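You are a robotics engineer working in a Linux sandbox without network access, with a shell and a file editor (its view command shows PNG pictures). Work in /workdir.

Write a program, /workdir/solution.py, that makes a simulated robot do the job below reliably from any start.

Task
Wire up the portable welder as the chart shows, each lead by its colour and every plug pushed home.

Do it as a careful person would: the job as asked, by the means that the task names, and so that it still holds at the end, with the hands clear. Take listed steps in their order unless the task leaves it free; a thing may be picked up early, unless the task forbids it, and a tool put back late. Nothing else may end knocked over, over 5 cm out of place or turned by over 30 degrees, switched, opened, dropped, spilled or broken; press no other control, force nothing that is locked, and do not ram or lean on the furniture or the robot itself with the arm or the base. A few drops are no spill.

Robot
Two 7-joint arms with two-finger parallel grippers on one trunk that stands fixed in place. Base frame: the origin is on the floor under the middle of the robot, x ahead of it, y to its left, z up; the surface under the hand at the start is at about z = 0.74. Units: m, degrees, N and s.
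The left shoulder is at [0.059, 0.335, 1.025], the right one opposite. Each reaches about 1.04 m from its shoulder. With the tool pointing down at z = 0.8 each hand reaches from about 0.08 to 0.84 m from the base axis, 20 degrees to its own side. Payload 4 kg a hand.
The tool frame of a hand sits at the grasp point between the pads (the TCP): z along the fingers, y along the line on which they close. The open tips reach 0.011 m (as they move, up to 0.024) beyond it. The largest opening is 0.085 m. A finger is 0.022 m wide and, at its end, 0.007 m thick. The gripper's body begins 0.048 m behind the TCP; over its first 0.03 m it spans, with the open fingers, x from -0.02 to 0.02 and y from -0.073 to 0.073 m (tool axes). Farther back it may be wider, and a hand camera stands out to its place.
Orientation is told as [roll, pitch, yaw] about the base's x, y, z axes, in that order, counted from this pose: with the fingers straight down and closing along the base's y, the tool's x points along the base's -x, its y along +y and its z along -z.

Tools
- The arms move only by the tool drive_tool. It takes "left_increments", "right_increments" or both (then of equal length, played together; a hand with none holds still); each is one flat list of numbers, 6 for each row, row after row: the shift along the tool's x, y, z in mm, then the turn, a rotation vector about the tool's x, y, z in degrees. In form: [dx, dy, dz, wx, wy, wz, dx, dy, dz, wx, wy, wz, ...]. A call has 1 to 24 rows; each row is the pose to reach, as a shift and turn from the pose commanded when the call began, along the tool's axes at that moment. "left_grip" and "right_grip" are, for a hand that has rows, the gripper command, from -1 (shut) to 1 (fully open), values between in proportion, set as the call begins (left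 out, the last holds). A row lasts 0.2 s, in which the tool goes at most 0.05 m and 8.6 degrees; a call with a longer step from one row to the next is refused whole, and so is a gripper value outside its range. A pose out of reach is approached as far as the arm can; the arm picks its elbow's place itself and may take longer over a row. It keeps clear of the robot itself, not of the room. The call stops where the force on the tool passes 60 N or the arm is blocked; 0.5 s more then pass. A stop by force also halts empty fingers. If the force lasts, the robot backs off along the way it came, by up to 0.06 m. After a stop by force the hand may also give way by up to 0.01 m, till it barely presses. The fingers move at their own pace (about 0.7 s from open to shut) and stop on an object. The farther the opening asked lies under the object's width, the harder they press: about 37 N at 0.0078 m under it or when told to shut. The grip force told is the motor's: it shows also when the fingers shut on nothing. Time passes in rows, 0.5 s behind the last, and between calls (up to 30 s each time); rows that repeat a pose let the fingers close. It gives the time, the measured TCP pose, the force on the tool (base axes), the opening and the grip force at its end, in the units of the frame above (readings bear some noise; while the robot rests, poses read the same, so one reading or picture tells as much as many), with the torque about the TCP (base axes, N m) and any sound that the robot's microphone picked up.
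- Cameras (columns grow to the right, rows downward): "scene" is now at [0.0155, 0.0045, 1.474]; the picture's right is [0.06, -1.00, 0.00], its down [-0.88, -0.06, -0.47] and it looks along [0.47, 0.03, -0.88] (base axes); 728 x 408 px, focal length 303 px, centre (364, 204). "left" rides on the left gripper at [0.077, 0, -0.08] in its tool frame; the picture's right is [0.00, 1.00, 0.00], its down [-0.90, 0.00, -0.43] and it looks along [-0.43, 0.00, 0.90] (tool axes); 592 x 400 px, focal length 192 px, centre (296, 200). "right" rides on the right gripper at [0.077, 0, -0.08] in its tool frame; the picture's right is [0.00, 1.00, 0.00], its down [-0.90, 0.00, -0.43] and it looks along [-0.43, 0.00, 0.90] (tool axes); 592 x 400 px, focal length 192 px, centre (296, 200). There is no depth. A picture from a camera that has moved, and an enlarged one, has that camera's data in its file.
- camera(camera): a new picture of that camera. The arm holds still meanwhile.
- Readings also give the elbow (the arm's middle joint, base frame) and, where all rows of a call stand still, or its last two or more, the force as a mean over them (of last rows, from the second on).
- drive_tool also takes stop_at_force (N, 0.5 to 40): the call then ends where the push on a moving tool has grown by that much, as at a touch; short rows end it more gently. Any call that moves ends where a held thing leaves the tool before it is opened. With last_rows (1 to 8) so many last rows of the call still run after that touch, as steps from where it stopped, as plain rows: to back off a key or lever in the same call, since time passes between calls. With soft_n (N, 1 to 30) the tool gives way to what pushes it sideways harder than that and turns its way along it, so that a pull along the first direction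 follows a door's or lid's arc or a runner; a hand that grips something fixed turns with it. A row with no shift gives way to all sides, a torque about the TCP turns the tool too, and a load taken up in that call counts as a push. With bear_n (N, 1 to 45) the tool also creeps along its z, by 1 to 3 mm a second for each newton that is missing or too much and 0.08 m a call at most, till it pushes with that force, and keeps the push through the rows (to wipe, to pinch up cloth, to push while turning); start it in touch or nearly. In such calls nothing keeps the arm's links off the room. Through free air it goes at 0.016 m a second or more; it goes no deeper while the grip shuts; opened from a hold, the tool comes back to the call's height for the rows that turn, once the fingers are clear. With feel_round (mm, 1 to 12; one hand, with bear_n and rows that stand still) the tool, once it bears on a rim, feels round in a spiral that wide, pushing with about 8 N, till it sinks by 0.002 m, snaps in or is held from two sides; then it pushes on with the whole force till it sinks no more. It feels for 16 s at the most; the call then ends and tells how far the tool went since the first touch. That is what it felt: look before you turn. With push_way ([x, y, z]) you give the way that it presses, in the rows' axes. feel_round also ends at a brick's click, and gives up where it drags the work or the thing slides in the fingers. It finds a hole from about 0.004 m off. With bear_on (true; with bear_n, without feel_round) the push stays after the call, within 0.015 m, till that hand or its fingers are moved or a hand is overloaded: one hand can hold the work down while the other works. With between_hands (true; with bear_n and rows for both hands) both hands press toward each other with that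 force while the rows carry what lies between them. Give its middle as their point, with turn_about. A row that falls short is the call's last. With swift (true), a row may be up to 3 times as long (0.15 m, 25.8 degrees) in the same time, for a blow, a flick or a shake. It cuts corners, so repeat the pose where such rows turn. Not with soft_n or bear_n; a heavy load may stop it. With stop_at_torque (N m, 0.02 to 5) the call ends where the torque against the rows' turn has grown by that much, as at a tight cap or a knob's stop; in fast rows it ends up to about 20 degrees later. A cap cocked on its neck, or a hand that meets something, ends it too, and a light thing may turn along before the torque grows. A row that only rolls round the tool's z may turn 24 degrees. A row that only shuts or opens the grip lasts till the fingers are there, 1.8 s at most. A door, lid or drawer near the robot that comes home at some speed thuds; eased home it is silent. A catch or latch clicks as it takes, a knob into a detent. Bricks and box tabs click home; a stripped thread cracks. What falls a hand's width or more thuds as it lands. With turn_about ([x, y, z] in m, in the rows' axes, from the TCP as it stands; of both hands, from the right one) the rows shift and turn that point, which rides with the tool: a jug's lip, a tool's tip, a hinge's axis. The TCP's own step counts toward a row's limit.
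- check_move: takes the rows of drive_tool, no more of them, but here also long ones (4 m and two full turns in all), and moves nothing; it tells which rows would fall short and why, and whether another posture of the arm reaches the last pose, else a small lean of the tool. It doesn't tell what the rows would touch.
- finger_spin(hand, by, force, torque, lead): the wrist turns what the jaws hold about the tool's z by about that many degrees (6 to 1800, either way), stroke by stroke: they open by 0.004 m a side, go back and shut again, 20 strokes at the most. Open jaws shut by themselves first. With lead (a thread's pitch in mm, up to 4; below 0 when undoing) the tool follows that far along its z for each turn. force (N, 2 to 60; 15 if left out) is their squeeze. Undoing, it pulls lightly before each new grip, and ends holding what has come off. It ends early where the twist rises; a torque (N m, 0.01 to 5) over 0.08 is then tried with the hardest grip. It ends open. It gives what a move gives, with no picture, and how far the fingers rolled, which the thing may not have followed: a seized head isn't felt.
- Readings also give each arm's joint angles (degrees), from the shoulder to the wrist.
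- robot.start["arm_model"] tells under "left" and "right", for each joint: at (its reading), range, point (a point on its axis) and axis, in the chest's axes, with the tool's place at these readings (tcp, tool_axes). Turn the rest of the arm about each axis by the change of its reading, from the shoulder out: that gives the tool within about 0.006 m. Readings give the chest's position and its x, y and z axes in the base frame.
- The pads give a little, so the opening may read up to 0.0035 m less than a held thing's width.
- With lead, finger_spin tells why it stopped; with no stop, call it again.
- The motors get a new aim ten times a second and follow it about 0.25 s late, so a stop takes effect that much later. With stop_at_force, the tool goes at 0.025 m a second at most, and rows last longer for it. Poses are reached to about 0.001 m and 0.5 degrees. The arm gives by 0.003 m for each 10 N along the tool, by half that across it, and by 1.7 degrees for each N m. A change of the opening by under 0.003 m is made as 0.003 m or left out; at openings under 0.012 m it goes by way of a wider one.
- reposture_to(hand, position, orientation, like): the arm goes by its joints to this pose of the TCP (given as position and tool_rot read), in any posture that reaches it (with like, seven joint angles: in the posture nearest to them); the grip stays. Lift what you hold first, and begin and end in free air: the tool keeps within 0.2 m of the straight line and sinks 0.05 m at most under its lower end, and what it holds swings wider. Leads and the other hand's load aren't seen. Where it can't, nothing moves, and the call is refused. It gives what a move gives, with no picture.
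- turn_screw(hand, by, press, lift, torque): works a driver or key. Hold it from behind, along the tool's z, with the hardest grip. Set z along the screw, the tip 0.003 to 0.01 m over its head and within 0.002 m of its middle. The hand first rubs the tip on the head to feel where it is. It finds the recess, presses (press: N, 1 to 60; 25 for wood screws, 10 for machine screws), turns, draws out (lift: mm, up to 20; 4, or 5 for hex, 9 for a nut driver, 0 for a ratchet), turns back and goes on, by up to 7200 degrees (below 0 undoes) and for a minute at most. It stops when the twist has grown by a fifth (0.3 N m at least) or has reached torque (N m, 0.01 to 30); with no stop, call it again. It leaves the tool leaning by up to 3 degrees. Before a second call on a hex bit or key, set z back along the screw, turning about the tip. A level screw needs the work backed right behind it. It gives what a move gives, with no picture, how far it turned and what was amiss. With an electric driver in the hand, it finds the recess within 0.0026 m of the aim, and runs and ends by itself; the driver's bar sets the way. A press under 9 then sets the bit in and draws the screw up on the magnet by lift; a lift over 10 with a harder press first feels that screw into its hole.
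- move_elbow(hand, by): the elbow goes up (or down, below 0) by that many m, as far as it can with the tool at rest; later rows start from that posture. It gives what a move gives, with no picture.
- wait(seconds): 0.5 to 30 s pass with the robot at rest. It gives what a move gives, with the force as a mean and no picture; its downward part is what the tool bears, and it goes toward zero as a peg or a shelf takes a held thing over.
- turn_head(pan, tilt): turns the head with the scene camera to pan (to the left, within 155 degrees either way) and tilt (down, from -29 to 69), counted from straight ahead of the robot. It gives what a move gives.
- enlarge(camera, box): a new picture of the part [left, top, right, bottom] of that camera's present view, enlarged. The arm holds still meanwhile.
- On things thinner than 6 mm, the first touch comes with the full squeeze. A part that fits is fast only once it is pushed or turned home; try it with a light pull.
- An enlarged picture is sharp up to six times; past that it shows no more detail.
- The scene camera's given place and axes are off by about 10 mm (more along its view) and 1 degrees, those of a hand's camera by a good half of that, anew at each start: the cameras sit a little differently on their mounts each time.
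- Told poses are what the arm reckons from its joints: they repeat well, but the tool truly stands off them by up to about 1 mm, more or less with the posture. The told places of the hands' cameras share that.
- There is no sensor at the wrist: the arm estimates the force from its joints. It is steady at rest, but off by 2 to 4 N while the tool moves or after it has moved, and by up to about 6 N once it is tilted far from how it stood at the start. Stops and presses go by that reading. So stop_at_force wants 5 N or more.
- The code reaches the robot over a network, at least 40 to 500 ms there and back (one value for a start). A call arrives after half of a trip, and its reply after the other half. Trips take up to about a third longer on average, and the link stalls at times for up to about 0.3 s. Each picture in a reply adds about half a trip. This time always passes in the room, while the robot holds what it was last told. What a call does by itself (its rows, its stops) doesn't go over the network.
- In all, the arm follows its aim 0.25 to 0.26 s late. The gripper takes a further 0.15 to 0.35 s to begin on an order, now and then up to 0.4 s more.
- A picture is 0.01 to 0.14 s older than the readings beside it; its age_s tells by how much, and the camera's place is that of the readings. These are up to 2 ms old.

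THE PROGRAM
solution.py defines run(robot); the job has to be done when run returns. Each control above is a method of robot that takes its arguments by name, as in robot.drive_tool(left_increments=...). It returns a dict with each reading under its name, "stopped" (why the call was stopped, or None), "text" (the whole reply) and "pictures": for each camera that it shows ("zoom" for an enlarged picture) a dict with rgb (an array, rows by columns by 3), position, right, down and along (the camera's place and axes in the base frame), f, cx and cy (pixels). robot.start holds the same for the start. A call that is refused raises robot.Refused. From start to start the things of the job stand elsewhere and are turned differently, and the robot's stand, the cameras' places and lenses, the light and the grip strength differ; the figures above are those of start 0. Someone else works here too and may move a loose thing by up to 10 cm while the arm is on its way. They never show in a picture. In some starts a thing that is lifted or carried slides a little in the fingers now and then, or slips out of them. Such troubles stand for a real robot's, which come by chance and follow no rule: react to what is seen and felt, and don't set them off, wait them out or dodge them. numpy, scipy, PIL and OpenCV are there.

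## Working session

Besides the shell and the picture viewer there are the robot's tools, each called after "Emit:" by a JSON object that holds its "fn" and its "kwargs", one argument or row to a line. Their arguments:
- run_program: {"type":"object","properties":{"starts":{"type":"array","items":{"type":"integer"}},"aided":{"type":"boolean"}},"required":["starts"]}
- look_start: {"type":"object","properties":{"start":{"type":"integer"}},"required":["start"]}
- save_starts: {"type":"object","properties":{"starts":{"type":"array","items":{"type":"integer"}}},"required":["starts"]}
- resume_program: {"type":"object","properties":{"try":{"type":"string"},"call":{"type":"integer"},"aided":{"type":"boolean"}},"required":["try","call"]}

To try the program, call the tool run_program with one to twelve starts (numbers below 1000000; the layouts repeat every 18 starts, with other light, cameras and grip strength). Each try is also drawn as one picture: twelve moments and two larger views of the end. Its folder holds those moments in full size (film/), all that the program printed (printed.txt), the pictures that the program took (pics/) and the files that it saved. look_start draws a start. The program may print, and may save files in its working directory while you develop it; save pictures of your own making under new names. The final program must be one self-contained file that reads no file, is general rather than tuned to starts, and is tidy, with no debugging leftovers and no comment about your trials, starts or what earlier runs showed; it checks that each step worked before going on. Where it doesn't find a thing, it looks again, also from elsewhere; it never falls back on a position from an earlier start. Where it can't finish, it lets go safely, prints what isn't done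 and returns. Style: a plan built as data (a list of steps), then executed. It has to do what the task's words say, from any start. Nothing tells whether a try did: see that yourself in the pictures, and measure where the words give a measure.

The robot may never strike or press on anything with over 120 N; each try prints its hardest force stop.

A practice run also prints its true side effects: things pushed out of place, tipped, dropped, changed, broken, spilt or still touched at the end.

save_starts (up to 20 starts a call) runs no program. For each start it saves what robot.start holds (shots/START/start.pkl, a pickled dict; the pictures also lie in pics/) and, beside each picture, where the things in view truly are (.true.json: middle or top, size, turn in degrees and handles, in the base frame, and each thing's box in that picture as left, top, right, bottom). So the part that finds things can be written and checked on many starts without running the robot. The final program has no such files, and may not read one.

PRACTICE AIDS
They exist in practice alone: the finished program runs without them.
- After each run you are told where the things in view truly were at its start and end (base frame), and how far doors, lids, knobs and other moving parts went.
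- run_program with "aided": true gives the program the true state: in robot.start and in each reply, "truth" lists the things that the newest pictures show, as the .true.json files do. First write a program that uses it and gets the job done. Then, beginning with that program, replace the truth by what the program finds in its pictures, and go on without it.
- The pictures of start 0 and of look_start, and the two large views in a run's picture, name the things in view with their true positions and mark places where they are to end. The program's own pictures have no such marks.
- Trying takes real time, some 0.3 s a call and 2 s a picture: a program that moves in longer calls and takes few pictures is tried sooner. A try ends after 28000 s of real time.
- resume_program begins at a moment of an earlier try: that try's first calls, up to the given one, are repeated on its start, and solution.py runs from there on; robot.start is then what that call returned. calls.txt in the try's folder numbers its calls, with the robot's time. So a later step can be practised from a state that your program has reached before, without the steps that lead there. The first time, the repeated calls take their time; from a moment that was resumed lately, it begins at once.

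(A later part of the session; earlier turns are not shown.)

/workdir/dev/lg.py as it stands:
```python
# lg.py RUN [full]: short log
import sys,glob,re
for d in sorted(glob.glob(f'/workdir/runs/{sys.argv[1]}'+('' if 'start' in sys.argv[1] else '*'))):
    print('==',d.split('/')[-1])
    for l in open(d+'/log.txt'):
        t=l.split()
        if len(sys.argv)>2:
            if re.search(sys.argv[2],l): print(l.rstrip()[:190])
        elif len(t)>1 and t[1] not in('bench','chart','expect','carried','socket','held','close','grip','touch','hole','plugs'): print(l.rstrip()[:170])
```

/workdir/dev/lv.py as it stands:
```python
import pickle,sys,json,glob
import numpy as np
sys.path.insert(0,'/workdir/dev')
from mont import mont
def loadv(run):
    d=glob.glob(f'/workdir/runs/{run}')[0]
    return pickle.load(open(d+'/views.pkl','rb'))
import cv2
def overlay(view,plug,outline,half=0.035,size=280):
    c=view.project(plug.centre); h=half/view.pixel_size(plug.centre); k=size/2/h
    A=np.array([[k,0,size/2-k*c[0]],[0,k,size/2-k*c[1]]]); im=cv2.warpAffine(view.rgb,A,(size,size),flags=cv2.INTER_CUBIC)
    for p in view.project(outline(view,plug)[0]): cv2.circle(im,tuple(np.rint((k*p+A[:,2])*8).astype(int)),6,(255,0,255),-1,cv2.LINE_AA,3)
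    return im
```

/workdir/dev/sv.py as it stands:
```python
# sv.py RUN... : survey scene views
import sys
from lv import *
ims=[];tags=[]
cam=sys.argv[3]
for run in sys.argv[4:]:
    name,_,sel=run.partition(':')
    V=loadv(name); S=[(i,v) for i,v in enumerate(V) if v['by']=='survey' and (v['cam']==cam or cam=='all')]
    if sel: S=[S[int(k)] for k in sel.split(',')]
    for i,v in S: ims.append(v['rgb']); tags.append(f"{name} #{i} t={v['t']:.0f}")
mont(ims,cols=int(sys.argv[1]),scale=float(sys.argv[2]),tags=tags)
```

```bash
cd /workdir/dev; python3 lg.py 028_start7 'route|PRINT|plugs|fetched|moved [a-z]|order' | head -36 | sed 's/route arm=//; s/0\.000/0/g' | cut -c1-150; python3 sv.py 4 0.65 scene 028_start7:0,1,2,3,4,5,6,7,8,9,10,11
```

```text
== 028_start7
78 order order=['red', 'yellow', 'green', 'blue']
78 plugs red p0=[0.379 0.087 0.747 0.150 -0.989 0.008 0.049] p1=[0.340 0.081 0.748 0.151 -0.988 -0.018 0.082]
100 right socket=('welder', 3) style=[78 -8.0 0.022 0] s=0 at=[0.379 0.087 0.747] gcost=2.3 cost=4.2 tried=1
153 plugs red p0=[0.330 0.060 0.749 -0.903 -0.419 -0.092 0.096]
162 left socket=('stylus', 0) style=[78 0 0.030 0] s=0 at=[0.330 0.060 0.749] gcost=0 cost=3.0 tried=1
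212 moved welder by=[45 136 0] yaw=-8.1
212 moved battery by=[6.7 89 0] yaw=-3.0
212 moved lens by=[-15.8 92 0] yaw=45
212 plugs yellow p0=[0.377 0.175 0.748 0.259 -0.965 -0.049 0.063] p1=[0.281 0.191 0.748 -0.287 -0.958 -0.014 0.115]
225 right socket=('welder', 1) style=[78 0 0.030 0] s=0 at=[0.377 0.175 0.748] gcost=0 cost=1.3 tried=1
244 moved welder by=[12.7 83 0]
264 PRINT yellow lead: the arm can't bring the plug to its socket
271 plugs yellow p0=[0.282 0.195 0.748 -0.888 -0.460 -0.005 0.111] p1=[0.361 0.160 0.749 0.227 -0.971 -0.075 0.085]
280 left socket=('battery', 0) style=[70 0 0.030 0] s=0 at=[0.282 0.195 0.748] gcost=0.320 cost=3.6 tried=1
335 plugs yellow p0=[0.244 0.191 0.748 -0.946 -0.325 0.011 0.144]
345 right socket=None style=[70 0 0.030 0] s=0 at=[0.244 0.191 0.748] gcost=0.320 cost=1.0 tried=1
359 fetched stopped=None width=14.0 F=[-1.5 0.400 0.900]
372 plugs yellow p0=[0.304 0.158 0.748 -0.706 -0.708 -0.005 0.124]
388 right socket=None style=[70 0 0.030 0] s=0 at=[0.304 0.158 0.748] gcost=0.320 cost=0.719 tried=1
402 fetched stopped=None width=13.6 F=[0.600 -1.2 1.9]
421 plugs yellow p0=[0.335 0.142 0.748 -0.508 -0.861 0.008 0.115]
432 left socket=None style=[70 0 0.030 0] s=0 at=[0.335 0.142 0.748] gcost=0.320 cost=0.691 tried=1
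446 fetched stopped=None width=14.0 F=[-0.800 -0.500 2.5]
459 plugs yellow p0=[0.321 0.165 0.748 -0.602 -0.798 0.019 0.108]
468 left socket=None style=[70 0 0.030 0] s=0 at=[0.321 0.165 0.748] gcost=0.320 cost=0.712 tried=1
482 fetched stopped=None width=13.6 F=[-0.500 0.800 0.100]
493 plugs yellow p0=[0.350 0.137 0.748 -0.395 -0.918 -0.037 0.109]
503 right socket=None style=[70 0 0.030 0] s=0 at=[0.350 0.137 0.748] gcost=0.320 cost=0.816 tried=1
516 fetched stopped=None width=14.0 F=[-0.400 0.600 1.6]
530 plugs yellow p0=[0.334 0.158 0.747 -0.241 -0.970 0.011 0.104]
540 right socket=None style=[70 0 0.030 0] s=0 at=[0.334 0.158 0.747] gcost=0.320 cost=0.736 tried=1
554 fetched stopped=None width=14.0 F=[-0.600 0.200 0.500]
567 PRINT the yellow lead is not connected after 8 attempts
567 plugs green p0=[0.251 -0.106 0.752 -0.343 0.897 -0.278 0.166] p1=[0.276 -0.094 0.751 -0.318 0.921 -0.226 0.143]
577 left socket=('earth', 0) style=[78 -16.0 0.022 0] s=0 at=[0.276 -0.094 0.751] gcost=2.2 cost=5.2 tried=1Exception ignored on flushing sys.stdout:
BrokenPipeError: [Errno 32] Broken pipe
```

View /workdir/v/a.png

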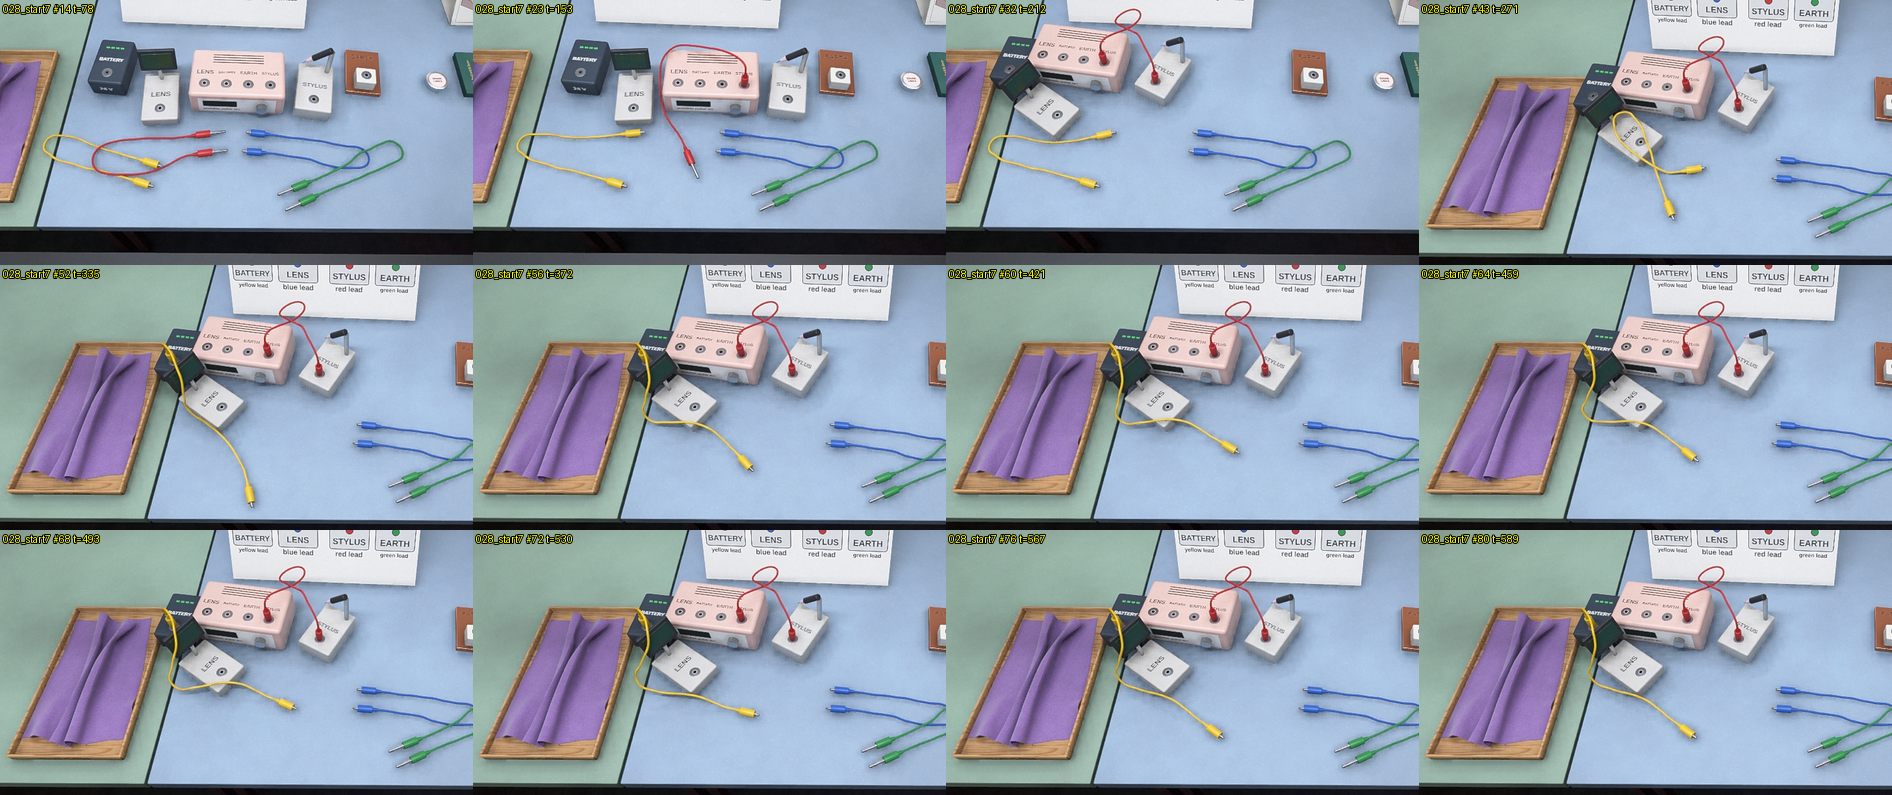

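```bash
cd /workdir/dev; ls; wc -l p*.py; ls ../runs | tail -12
```

```text
base.py
cal0.pkl
conv.py
dbg.py
e1.py
e2.py
e3.py
e4.py
e5.py
g1.py
kin.py
lg.py
lib.py
lv.py
map1.py
map2.py
mk.sh
mont.py
mv.py
off.py
old3
old4
old5
p1.py
p2.py
p2b.py
p2c.py
p3.py
p4.py
p5.py
res.py
sh.py
sv.py
t1.py
t10.py
t11.py
t12.py
t13.py
t14.py
t15.py
t16.py
t17.py
t18.py
t19.py
t2.py
t20.py
t21.py
t22.py
t23.py
t24.py
t25.py
t26.py
t27.py
t28.py
t29.py
t3.py
t30.py
t31.py
t32.py
t33.py
t34.py
t35.py
t4.py
t5.py
t6.py
t7.py
t8.py
t9.py
tr.py
vis.py
x1.py
x2.py
x3.py
  338 p1.py
  232 p2.py
  186 p2b.py
   39 p2c.py
  128 p3.py
  305 p4.py
  427 p5.py
 1655 total
024_start1
025_start8
026_start15
027_start12
027_start15
027_start2
027_start9
028_start14
028_start17
028_start2
028_start6
028_start7
```

```bash
cd /workdir/dev; cat p5.py
```

```text
# ---------------------------------------------------------------- the job

class Job:
    """The steps of the plan. Each raises Trouble if it can't confirm its result."""

    def __init__(self, robot):
        self.rig = Rig(robot)
        self.arms = list(self.rig.arms.values())
        self.bench, self.chart, self.views = None, None, []

    # -- getting ready

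    def park(self, arm):
        """Put the open hand aside, where its camera looks along the row of devices."""
        pose = (np.array([0.36, 0.50 * arm.side, 1.08]), tool_axes(90 * arm.side, -10))
        if not (arm.is_at(pose) or arm.reposture(pose, PARKED)):
            arm.move((np.array([0.38, 0.15 * arm.side, 1.10]), turn(upright(arm.pose[1][:, 2])) @ arm.pose[1]))
            if not arm.reposture(pose, PARKED):
                arm.go(pose)
        if arm.reading("gripper_width") < 0.08:
            arm.move(opening=0.085)

    def clear_the_view(self):
        for arm in self.arms:
            position, axes = arm.pose
            arm.move((np.array([0.38, arm.side * max(0.3, arm.side * position[1]), 1.10]), axes))
        for arm in self.arms:
            self.park(arm)
        self.rig.turn_head(pan=0, tilt=57)

    def find_welder(self):
        for x, y in product((0.48, 0.68, 0.3), (0, 0.25, -0.25)):
            guess = np.array([x, y, ROUGH_TABLE + SOCKET_HEIGHT["welder"]])
            row = socket_row(find_sockets(self.rig.look("scene", guess, 900), guess, 0.2, 0.3))
            if row is not None:
                return row
        raise Trouble("the welder's sockets are not to be seen")

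    def measure_bench(self):
        """Look at the sockets with all cameras, and fit the cameras' mounts and the sockets' places together."""
        row = self.find_welder()
        middle = row.mean(0)
        views = [self.rig.look("scene", middle + [0, y, -0.03], 900) for y in (0.15, -0.15)]
        for arm in self.arms:
            views.append(self.rig.look(arm.name, middle + [0, 0.1 * arm.side, -0.03], 450))
            for offset, azimuth, tilt in CALIBRATION_POSES:
                pose = (middle + offset, tool_axes(azimuth * arm.side, tilt))
                if arm.can_go(pose):
                    arm.go(pose)
                    views.append(self.rig.look(arm.name, middle, 260))
            arm.move((middle + [-0.13, 0.1 * arm.side, 0.25], tool_axes(0)))
            self.park(arm)
        rows = [(view, socket_row(find_sockets(view, middle, 0.06, 0.10))) for view in views]
        sightings = [(view, i, view.project(seen[i])) for view, seen in rows if seen is not None for i in range(4)]
        if any(sum(view.camera == hand for view, _, _ in sightings) < 12 for hand in HANDS):
            raise Trouble("a hand's camera did not see the welder's sockets")
        row, _ = adjust(self.rig.mounts, row, sightings)
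        table = row[:, 2].mean() - SOCKET_HEIGHT["welder"]
        devices = name_devices(device_sockets(views, row, table), table)
        if len(devices) < len(PIN_L):
            raise Trouble(f"no socket found on the {', '.join(set(PIN_L) - set(devices))}")
        sightings += [(view, 4 + k, pixel) for k, (_, group) in enumerate(devices.values()) for view, pixel in group]
        places, misses = adjust(self.rig.mounts, np.r_[row, [place for place, _ in devices.values()]], sightings)
        if np.median(misses) > 0.0015:
            raise Trouble("the pictures of the sockets do not agree")
        sockets = dict(zip([("welder", i) for i in range(4)] + [(device, 0) for device in devices], places))
        yaws = {"welder": row_yaw(places[:4])}
        yaws.update({device: device_yaw(views, device, sockets[device, 0], yaws["welder"]) for device in devices})
        self.bench = Bench(np.median([p[2] - SOCKET_HEIGHT[name] for (name, _), p in sockets.items()]), sockets, yaws)
        note("bench", table=self.bench.table, miss=1000 * np.median(misses), sockets=places[[0, 3, 4, 5, 6, 7], :2].ravel())

    def read_chart(self):
        behind = self.bench.middle("welder") + 0.27 * level(self.bench.yaws["welder"]) + 0.09 * UP
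        for aside, focal in ((0, 800), (0, 600), (0.12, 800), (-0.12, 800)):
            self.chart = read_chart(self.rig.look("scene", behind + [0, aside, 0], focal))
            if self.chart:
                note("chart", chart=self.chart)
                return
        raise Trouble("the chart can't be read")

    def survey(self, closer=None):
        """Look over the bench from the head, from both parked hands and, with closer, from that arm's hand nearby."""
        bench = self.bench
        for arm in self.arms:
            self.park(arm)
        middle = bench.middle("welder") + [-0.08, 0, -0.05]
        views = [self.rig.look("scene", middle, 640)]
        views += [self.rig.look(arm.name, middle + [0, 0.1 * arm.side, 0], 420) for arm in self.arms]
        if closer:
            for aside in (0.15, -0.05):
                closer.move((middle + [-0.12, aside * closer.side, 0.27], tool_axes(20 * closer.side, 35)))
                views.append(self.rig.look(closer.name, middle + [0, aside * closer.side, 0], 260))
            self.park(closer)
        for device in BLOCKS:
            before = bench.middle(device), bench.yaws[device]
            if find_again(views, bench, device):
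                note("moved " + device, by=1000 * (bench.middle(device) - before[0]), yaw=np.degrees(bench.yaws[device] - before[1]))
                pass
        for socket in [socket for socket in bench.filled if has_come_out(views, bench, socket)]:
            note("out", socket=socket)
            del bench.filled[socket]
        bench.loose = []
        for colour in HUE:
            plugs = [bench.seated(socket, colour) for socket, owner in bench.filled.items() if owner == colour]
            loose = find_plugs(views, colour, bench.table, plugs) if len(plugs) < 2 else []
            bench.loose += loose
            bench.cords[colour] = [trace_cord(views, plug, bench.table) for plug in plugs + loose]
        self.views = views

    def lead_order(self):
        """The leads' colours: one that lies on another comes before it, else the one nearer to the devices."""
        cords, order = self.bench.cords, []
        rest = sorted(HUE, key=lambda colour: np.mean(self.bench.device_room(finely(cords[colour]))) if cords[colour] else 1)
        while rest:
            order.append(min(rest, key=lambda lower: sum(lies_on(self.views[0], cords, upper, lower) for upper in rest if upper != lower)))
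            rest.remove(order[-1])
        note("order", order=order)
        return order

    # -- one lead

    def sockets_of(self, colour):
        number, device = self.chart[colour]
        return [("welder", number), (device, 0)]

    def connect(self, colour):
        """Put both plugs of the lead into their sockets, looking over the bench after each move."""
        closer = None
        for attempt in range(ATTEMPTS + 1):
            if closer or not self.views:
                self.survey(closer)
            sockets = [socket for socket in self.sockets_of(colour) if socket not in self.bench.filled]
            if not sockets:
                return
            if attempt < ATTEMPTS:
                closer = None
                try:
                    self.follow(self.choose_route(colour, sockets, attempt))
                except Trouble as trouble:
                    print(f"{colour} lead: {trouble}")
                    closer = self.arms[attempt % 2] if self.views else None
        raise Trouble(f"the {colour} lead is not connected after {ATTEMPTS} attempts")

    def choose_route(self, colour, sockets, attempt):
        """Pick a plug, a grasp and an arm, and bring that arm to the start of a route that it can follow.

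        A plug stuck close to a device is pulled into the open while the lead's other end is still free.
        """
        plugs = [plug for plug in self.bench.loose if plug.colour == colour]
        note("plugs " + colour, **{f"p{i}": np.r_[p.centre, p.way, self.bench.device_room(p.centre)] for i, p in enumerate(plugs)})
        if not plugs:
            raise Trouble("no loose plug is to be seen")
        routes = plugging_routes(self.arms, self.bench, plugs, sockets, PIN_L[self.chart[colour][1]])
        easy = [route for route in routes if route.grasp.cost < 3 + attempt / 2]
        stuck = [plug for plug in plugs if len(sockets) == 2 and attempt < 3 and self.bench.device_room(plug.centre) < 0.06
                 and not any(route.grasp.plug is plug for route in easy)]
        route = (self.enter(fetching_routes(self.arms, self.bench, stuck)) or self.enter(easy)
                 or self.enter(routes + fetching_routes(self.arms, self.bench, plugs)))
        if not route:
            raise Trouble("no way found to take a plug")
        return route

    def enter(self, routes):
        """The cheapest of the routes that its arm, once at the entry, can follow; None if many have failed."""
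        tried = []
        for route in sorted(routes, key=lambda route: route.cost):
            arm = route.arm
            if len(tried) < 16 and sum(arm is a and np.abs(route.posture - q).max() < rad(10) for a, q in tried) < 3:
                tried.append((arm, route.posture))
                for other in self.arms:
                    if other is not arm:
                        self.park(other)
                if arm.reposture(route.entry, route.posture) and arm.can_go(*route.picking, *route.carrying):
                    note("route", arm=arm.name, socket=route.socket, style=np.array(route.grasp.style), s=route.grasp.length, at=route.grasp.piece.centre, gcost=route.grasp.cost, cost=route.cost, tried=len(tried))
                    return route
        return None

    def follow(self, route):
        views, self.views = self.views, []
        try:
            route.arm.go(backed_off(route.grasp.pose, 0.06), opening=route.grasp.opening)
            if route.socket:
                self.plug_in(route.arm, self.look_closely(route.arm, route.grasp, views), route.socket)
            else:
                self.fetch(route.arm, route.grasp, route.carrying)
        except Trouble:
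            self.bench.failures.append(route.grasp.piece.centre)
            raise
        finally:
            self.withdraw(route.arm)

    def fetch(self, arm, grasp, poses):
        """Pull a plug that can't be taken well, by its body or its cord, to a better place."""
        close = self.rig.look(arm.name, grasp.piece.centre, 400)
        note("pinch", show=(close, grasp.piece), goal=poses[-1][0])
        if close.coloured(grasp.piece.centre + 0.003 * np.vstack([np.eye(3), -np.eye(3)]), grasp.plug.colour).max() < 0.5:
            raise Trouble("it is not where it was seen")
        self.shut_on(arm, grasp)
        stopped = arm.move(*poses[:-1], step=0.012, swing=6)
        arm.move(poses[-1], step=0.004, stop_at_force=8)
        note("fetched", stopped=stopped, width=1000 * arm.reading("gripper_width"), F=arm.reading("ft_force"))
        arm.move(opening=0.03)
        arm.move(backed_off(arm.pose, 0.04), step=0.015)

    def plug_in(self, arm, grasp, socket):
        pin = PIN_L[self.chart[grasp.plug.colour][1]]
        held = self.take(arm, grasp)
        try:
            arm.go(raised(arm.pose, LIFT), step=0.02)
            for _ in range(3):
                held = self.carry(arm, held, socket, pin)
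                if self.find_socket(arm, held, socket, pin) and self.push_in(arm, held, socket, pin):
                    return
            raise Trouble("the pin does not find the hole")
        except Trouble:
            self.put_back(arm, grasp)
            raise

    def look_closely(self, arm, grasp, views):
        """The grasp, set by a look at the plug from the hand that hovers over it."""
        close = self.rig.look(arm.name, grasp.plug.centre, 700)
        plug, shares = fit_plug([close] + views, grasp.plug, spread=(np.eye(3) / 0.003, np.eye(3) / 0.15))
        ahead, reverse = resemblance(close, plug.colour, np.tile(plug.centre, (2, 1)), np.array([plug.way, -plug.way]))
        note("close", moved=1000 * (plug.centre - grasp.plug.centre), way=plug.way, shares=shares, ahead=ahead, reverse=reverse, show=(close, plug))
        if shares[0] < 0.5 or ahead < max(0.5, reverse):
            raise Trouble("the plug is not where it was seen")
        self.bench.loose = [plug if other is grasp.plug else other for other in self.bench.loose]
        grasps = [g for g in grasps_for(self.bench, plug) if g.pose[1][:, 2] @ grasp.pose[1][:, 2] > 0.9]
        if not grasps:
            raise Trouble("the fingers have no room round the plug")
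        return min(grasps, key=lambda g: g.cost - 0.3 * (g.style == grasp.style))

    def shut_on(self, arm, grasp):
        """Go down to the grasp, feeling for the table, and shut the fingers. Gives the tool's pose."""
        arm.go(backed_off(grasp.pose, 0.03), opening=grasp.opening)
        free = arm.reading("ft_force")
        stopped = arm.move(raised(grasp.pose, -0.002 * grasp.to_table), step=0.004, stop_at_force=8)
        push, short = arm.reading("ft_force") - free, arm.pose[0] - grasp.pose[0]
        note("touch", short=1000 * short, F=push, stopped=bool(stopped))
        if short[2] > 0.0025:
            raise Trouble("the fingers met something on their way down")
        if stopped or push[2] > 2:
            arm.shift(UP * (0.0007 + 0.0003 * max(push[2], 0)))
        pose = arm.pose
        arm.move(opening=0.0)
        note("grip", style=grasp.style, width=1000 * arm.reading("gripper_width"), force=arm.reading("grasp_force"))
        return pose

    def take(self, arm, grasp):
        """Grip the plug. Gives its pose in the tool frame."""
        held = grasp.plug.seen_from(self.shut_on(arm, grasp))
        if not arm.holds_plug:
            arm.move(opening=grasp.opening)
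            raise Trouble("the fingers did not shut cleanly on the plug")
        self.bench.loose = [plug for plug in self.bench.loose if plug.colour != held.colour]
        return Plug(held.colour, held.centre * [1, 0, 1], unit(held.way * [1, 0, 1]))

    def look_in_hand(self, arm, held, pin):
        """Where the plug now sits between the pads."""
        if not arm.holds_plug:
            raise Trouble("the plug has left the fingers")
        view = self.rig.look(arm.name, held.carried_to(arm.pose).at(pin / 2 - 0.005), 820)
        pose = arm.pose_in(view)
        new, support = fit_held(view, pose, held, pin)
        note("held", at=1000 * new.centre, by=1000 * (new.centre - held.centre), slant=np.degrees(np.arctan2(-new.way[0], new.way[2])), wy=new.way[1], support=support, show=(view, new.carried_to(pose)))
        if support < 0.33:
            raise Trouble("the plug can't be made out in the fingers")
        return new

    def carry(self, arm, held, socket, pin):
        """Bring the lifted plug, pin down, to a lookout beside the socket. Gives its pose in the fingers."""
        held = self.look_in_hand(arm, held, pin)
        options = carry_options(self.bench, arm.pose, held, socket, pin)
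        strains = strain(arm, self.bench, np.tile(arm.joints, (len(options), 1)), [o[1] for o in options]) if options else []
        for _, poses in sorted(((min(more, 9) + cost, poses) for more, (cost, poses) in zip(strains, options)), key=lambda o: o[0]):
            if arm.can_go(*poses[1:]):
                arm.go(*poses[1:-3], step=0.025)
                note("carried", q=np.degrees(arm.joints), F=arm.reading("ft_force"))
                return self.look_in_hand(arm, held, pin)
        raise Trouble("the arm can't bring the plug to its socket")

    def find_socket(self, arm, held, socket, pin):
        """Sight the socket from the lookout, and again between the fingers from above it: the two lines cross in it.

        Gives False if its device turns out to stand somewhere else.
        """
        known = self.bench.sockets[socket]
        view = self.rig.look(arm.name, known, 900)
        found = ring_centre(view, known)
        note("socket", off=None if found is None else 1000 * (found - known), show=(view, None))
        if found is not None and np.linalg.norm(found - known) < 0.004:
            self.bench.sockets[socket] = found
        else:
            views = [self.rig.look(camera, known, 700 if camera == "scene" else 330) for camera in self.rig.mounts]
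            if find_again(views + [view], self.bench, socket[0]):
                note("moved " + socket[0], by=1000 * (self.bench.sockets[socket] - known))
                return False
        arm.go(*closing_poses(held, arm.pose, self.over_socket(arm, held, socket, pin + 0.018)), step=0.015)
        above = self.rig.look(arm.name, self.bench.sockets[socket], 900)
        pixel = view.project(self.bench.sockets[socket])
        for height in known[2] + np.array([0, 0.002, -0.002, 0.004, -0.004]):
            hole = ring_centre(above, view.at_height(pixel, height), (HOLE,))
            if hole is not None:
                place, miss = nearest_point([view.ray(pixel), above.ray(above.project(hole))])
                note("hole", off=1000 * (place - known), miss=1000 * miss, show=(above, None))
                height = np.clip(place[2], known[2] - 0.0015, known[2] + 0.0015) if miss < 0.0006 else known[2]
                self.bench.sockets[socket] = above.at_height(above.project(hole), height)
                break
        else:
            note("nohole", show=(above, None))
            pass
        return True

    def over_socket(self, arm, held, socket, height):
        """The pose in which the plug stands upright with its body that high over the socket."""
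        axes = turn(upright(arm.pose[1] @ held.way)) @ arm.pose[1]
        return holding(held, self.bench.sockets[socket] + UP * (BODY_L / 2 + height), axes)

    def line_up(self, arm, held, socket, pin):
        """Bring the pin's tip just over the hole. Gives the plug's pose in the fingers."""
        for _ in range(3):
            held = self.look_in_hand(arm, held, pin)
            before = held.carried_to(arm.pose)
            arm.go(self.over_socket(arm, held, socket, pin + 0.004), step=0.006)
            if np.linalg.norm((before.at(BODY_L / 2 + pin) - self.bench.sockets[socket])[:2]) < 0.004 and before.way[2] < -0.997:
                break
        return held

    def press(self, arm, tip, force, **options):
        """Bear straight down, yielding about the pin's tip (in the tool frame)."""
        before = arm.pose
        stopped = arm.move(push_way=(-UP @ arm.pose[1]).tolist(), turn_about=tip.tolist(), bear_n=force, **options)
        note("press", n=force, heard=self.rig.heard.split(), went=1000 * (arm.pose[0] - before[0]), F=arm.reading("ft_force"), st=(stopped or "")[28:70])

    def press_firmly(self, arm, tip, force):
        """Press, and ease off again so that the hand is left where it has got to."""
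        self.press(arm, tip, force, soft_n=3, rest=10)
        self.press(arm, tip, 2, soft_n=3, rest=6)

    def push_in(self, arm, held, socket, pin):
        """Push the plug home and let it go. Gives False, with the plug lifted clear, if the pin missed the hole."""
        held = self.line_up(arm, held, socket, pin)
        tip, self.rig.heard = held.at(BODY_L / 2 + pin), ""
        self.press(arm, tip, PUSH, feel_round=4)
        if not self.rig.snapped:
            self.press_firmly(arm, tip, PUSH)
        if not self.rig.snapped:
            with suppress(Trouble):
                held = self.look_in_hand(arm, held, pin)
            if held.carried_to(arm.pose).at(BODY_L / 2 + pin)[2] > self.bench.sockets[socket][2] - 0.003:
                arm.go(raised(arm.pose, 0.04), step=0.01)
                return False
        self.bench.filled[socket] = held.colour
        self.press_shoulder(arm, socket, pin)
        if not self.rig.snapped:
            self.bench.proud.add(socket)
        arm.move(backed_off(arm.pose, 0.04), step=0.015)
        return True

    def press_shoulder(self, arm, socket, pin):
        """Shut the fingers on the boot and push on the back of the plug's body, where they can't slip."""
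        place = self.bench.sockets[socket]
        arm.move(opening=0.024)
        for proud in (0.005, 0.011, 0.018, 0.026):
            axes = arm.pose[1]
            corner = place + UP * (BODY_L + proud) + 0.005 * unit(axes[:, 2] * [1, 1, 0])
            arm.move((corner - axes @ [-PAD_HALF, 0, PAD_END], axes), step=0.01)
            arm.move(opening=0.0)
            note("boot", proud=1000 * proud, width=1000 * arm.reading("gripper_width"))
            if arm.reading("gripper_width") < 0.0095:
                tip = (place - UP * pin - arm.pose[0]) @ arm.pose[1]
                self.press_firmly(arm, tip, PUSH + 8)
                if not self.rig.snapped:
                    self.press_firmly(arm, tip, PUSH + 18)
                note("seated", top=1000 * ((arm.pose[0] + arm.pose[1] @ [-PAD_HALF, 0, PAD_END])[2] - place[2] - BODY_L), width=1000 * arm.reading("gripper_width"))
                arm.move(opening=0.024)
                return
            arm.move(opening=0.024)

    def put_back(self, arm, grasp):
        """Lay a plug that is still in the fingers down where it was taken."""
        if arm.holds_plug:
            arm.shift(UP * np.clip(self.bench.table + 0.16 - arm.pose[0][2], 0, 0.06))
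            arm.move(raised(grasp.pose, LIFT), step=0.025)
            arm.move(raised(grasp.pose, 0.03))
            arm.move(raised(grasp.pose, 0.001), step=0.004, stop_at_force=8)
        arm.move(opening=0.03)

    def withdraw(self, arm):
        """Take the empty hand back and up, out from among the cords."""
        position, axes = backed_off(arm.pose, 0.02)
        high = np.r_[position[:2], max(position[2], self.bench.table + 0.30)]
        arm.move((position, axes), (high, turn(upright(axes[:, 2]) / 2) @ axes), step=0.025)

    def left_undone(self):
        if not self.chart:
            return ["no lead is connected"]
        return [f"the {colour} plug is not {'home ' * (socket in self.bench.proud)}in the {socket[0]}'s socket"
                for colour in self.chart for socket in self.sockets_of(colour)
                if socket not in self.bench.filled or socket in self.bench.proud]


def execute(job, plan):
    """Carry out the steps in order, each up to three times. Tells whether all of them worked."""
    for name, *arguments in plan:
        for _ in range(3):
            try:
                getattr(job, name)(*arguments)
                break
            except Trouble as trouble:
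                print(f"{name}: {trouble}")
        else:
            return False
    return True


def run(robot):
    job = Job(robot)
    if execute(job, [("clear_the_view",), ("measure_bench",), ("read_chart",), ("survey",)]):
        for colour in job.lead_order() * 2:
            try:
                job.connect(colour)
            except Trouble as trouble:
                print(trouble)
    print("Not done: " + "; ".join(job.left_undone()) if job.left_undone() else "Done: all plugs are home.")
```

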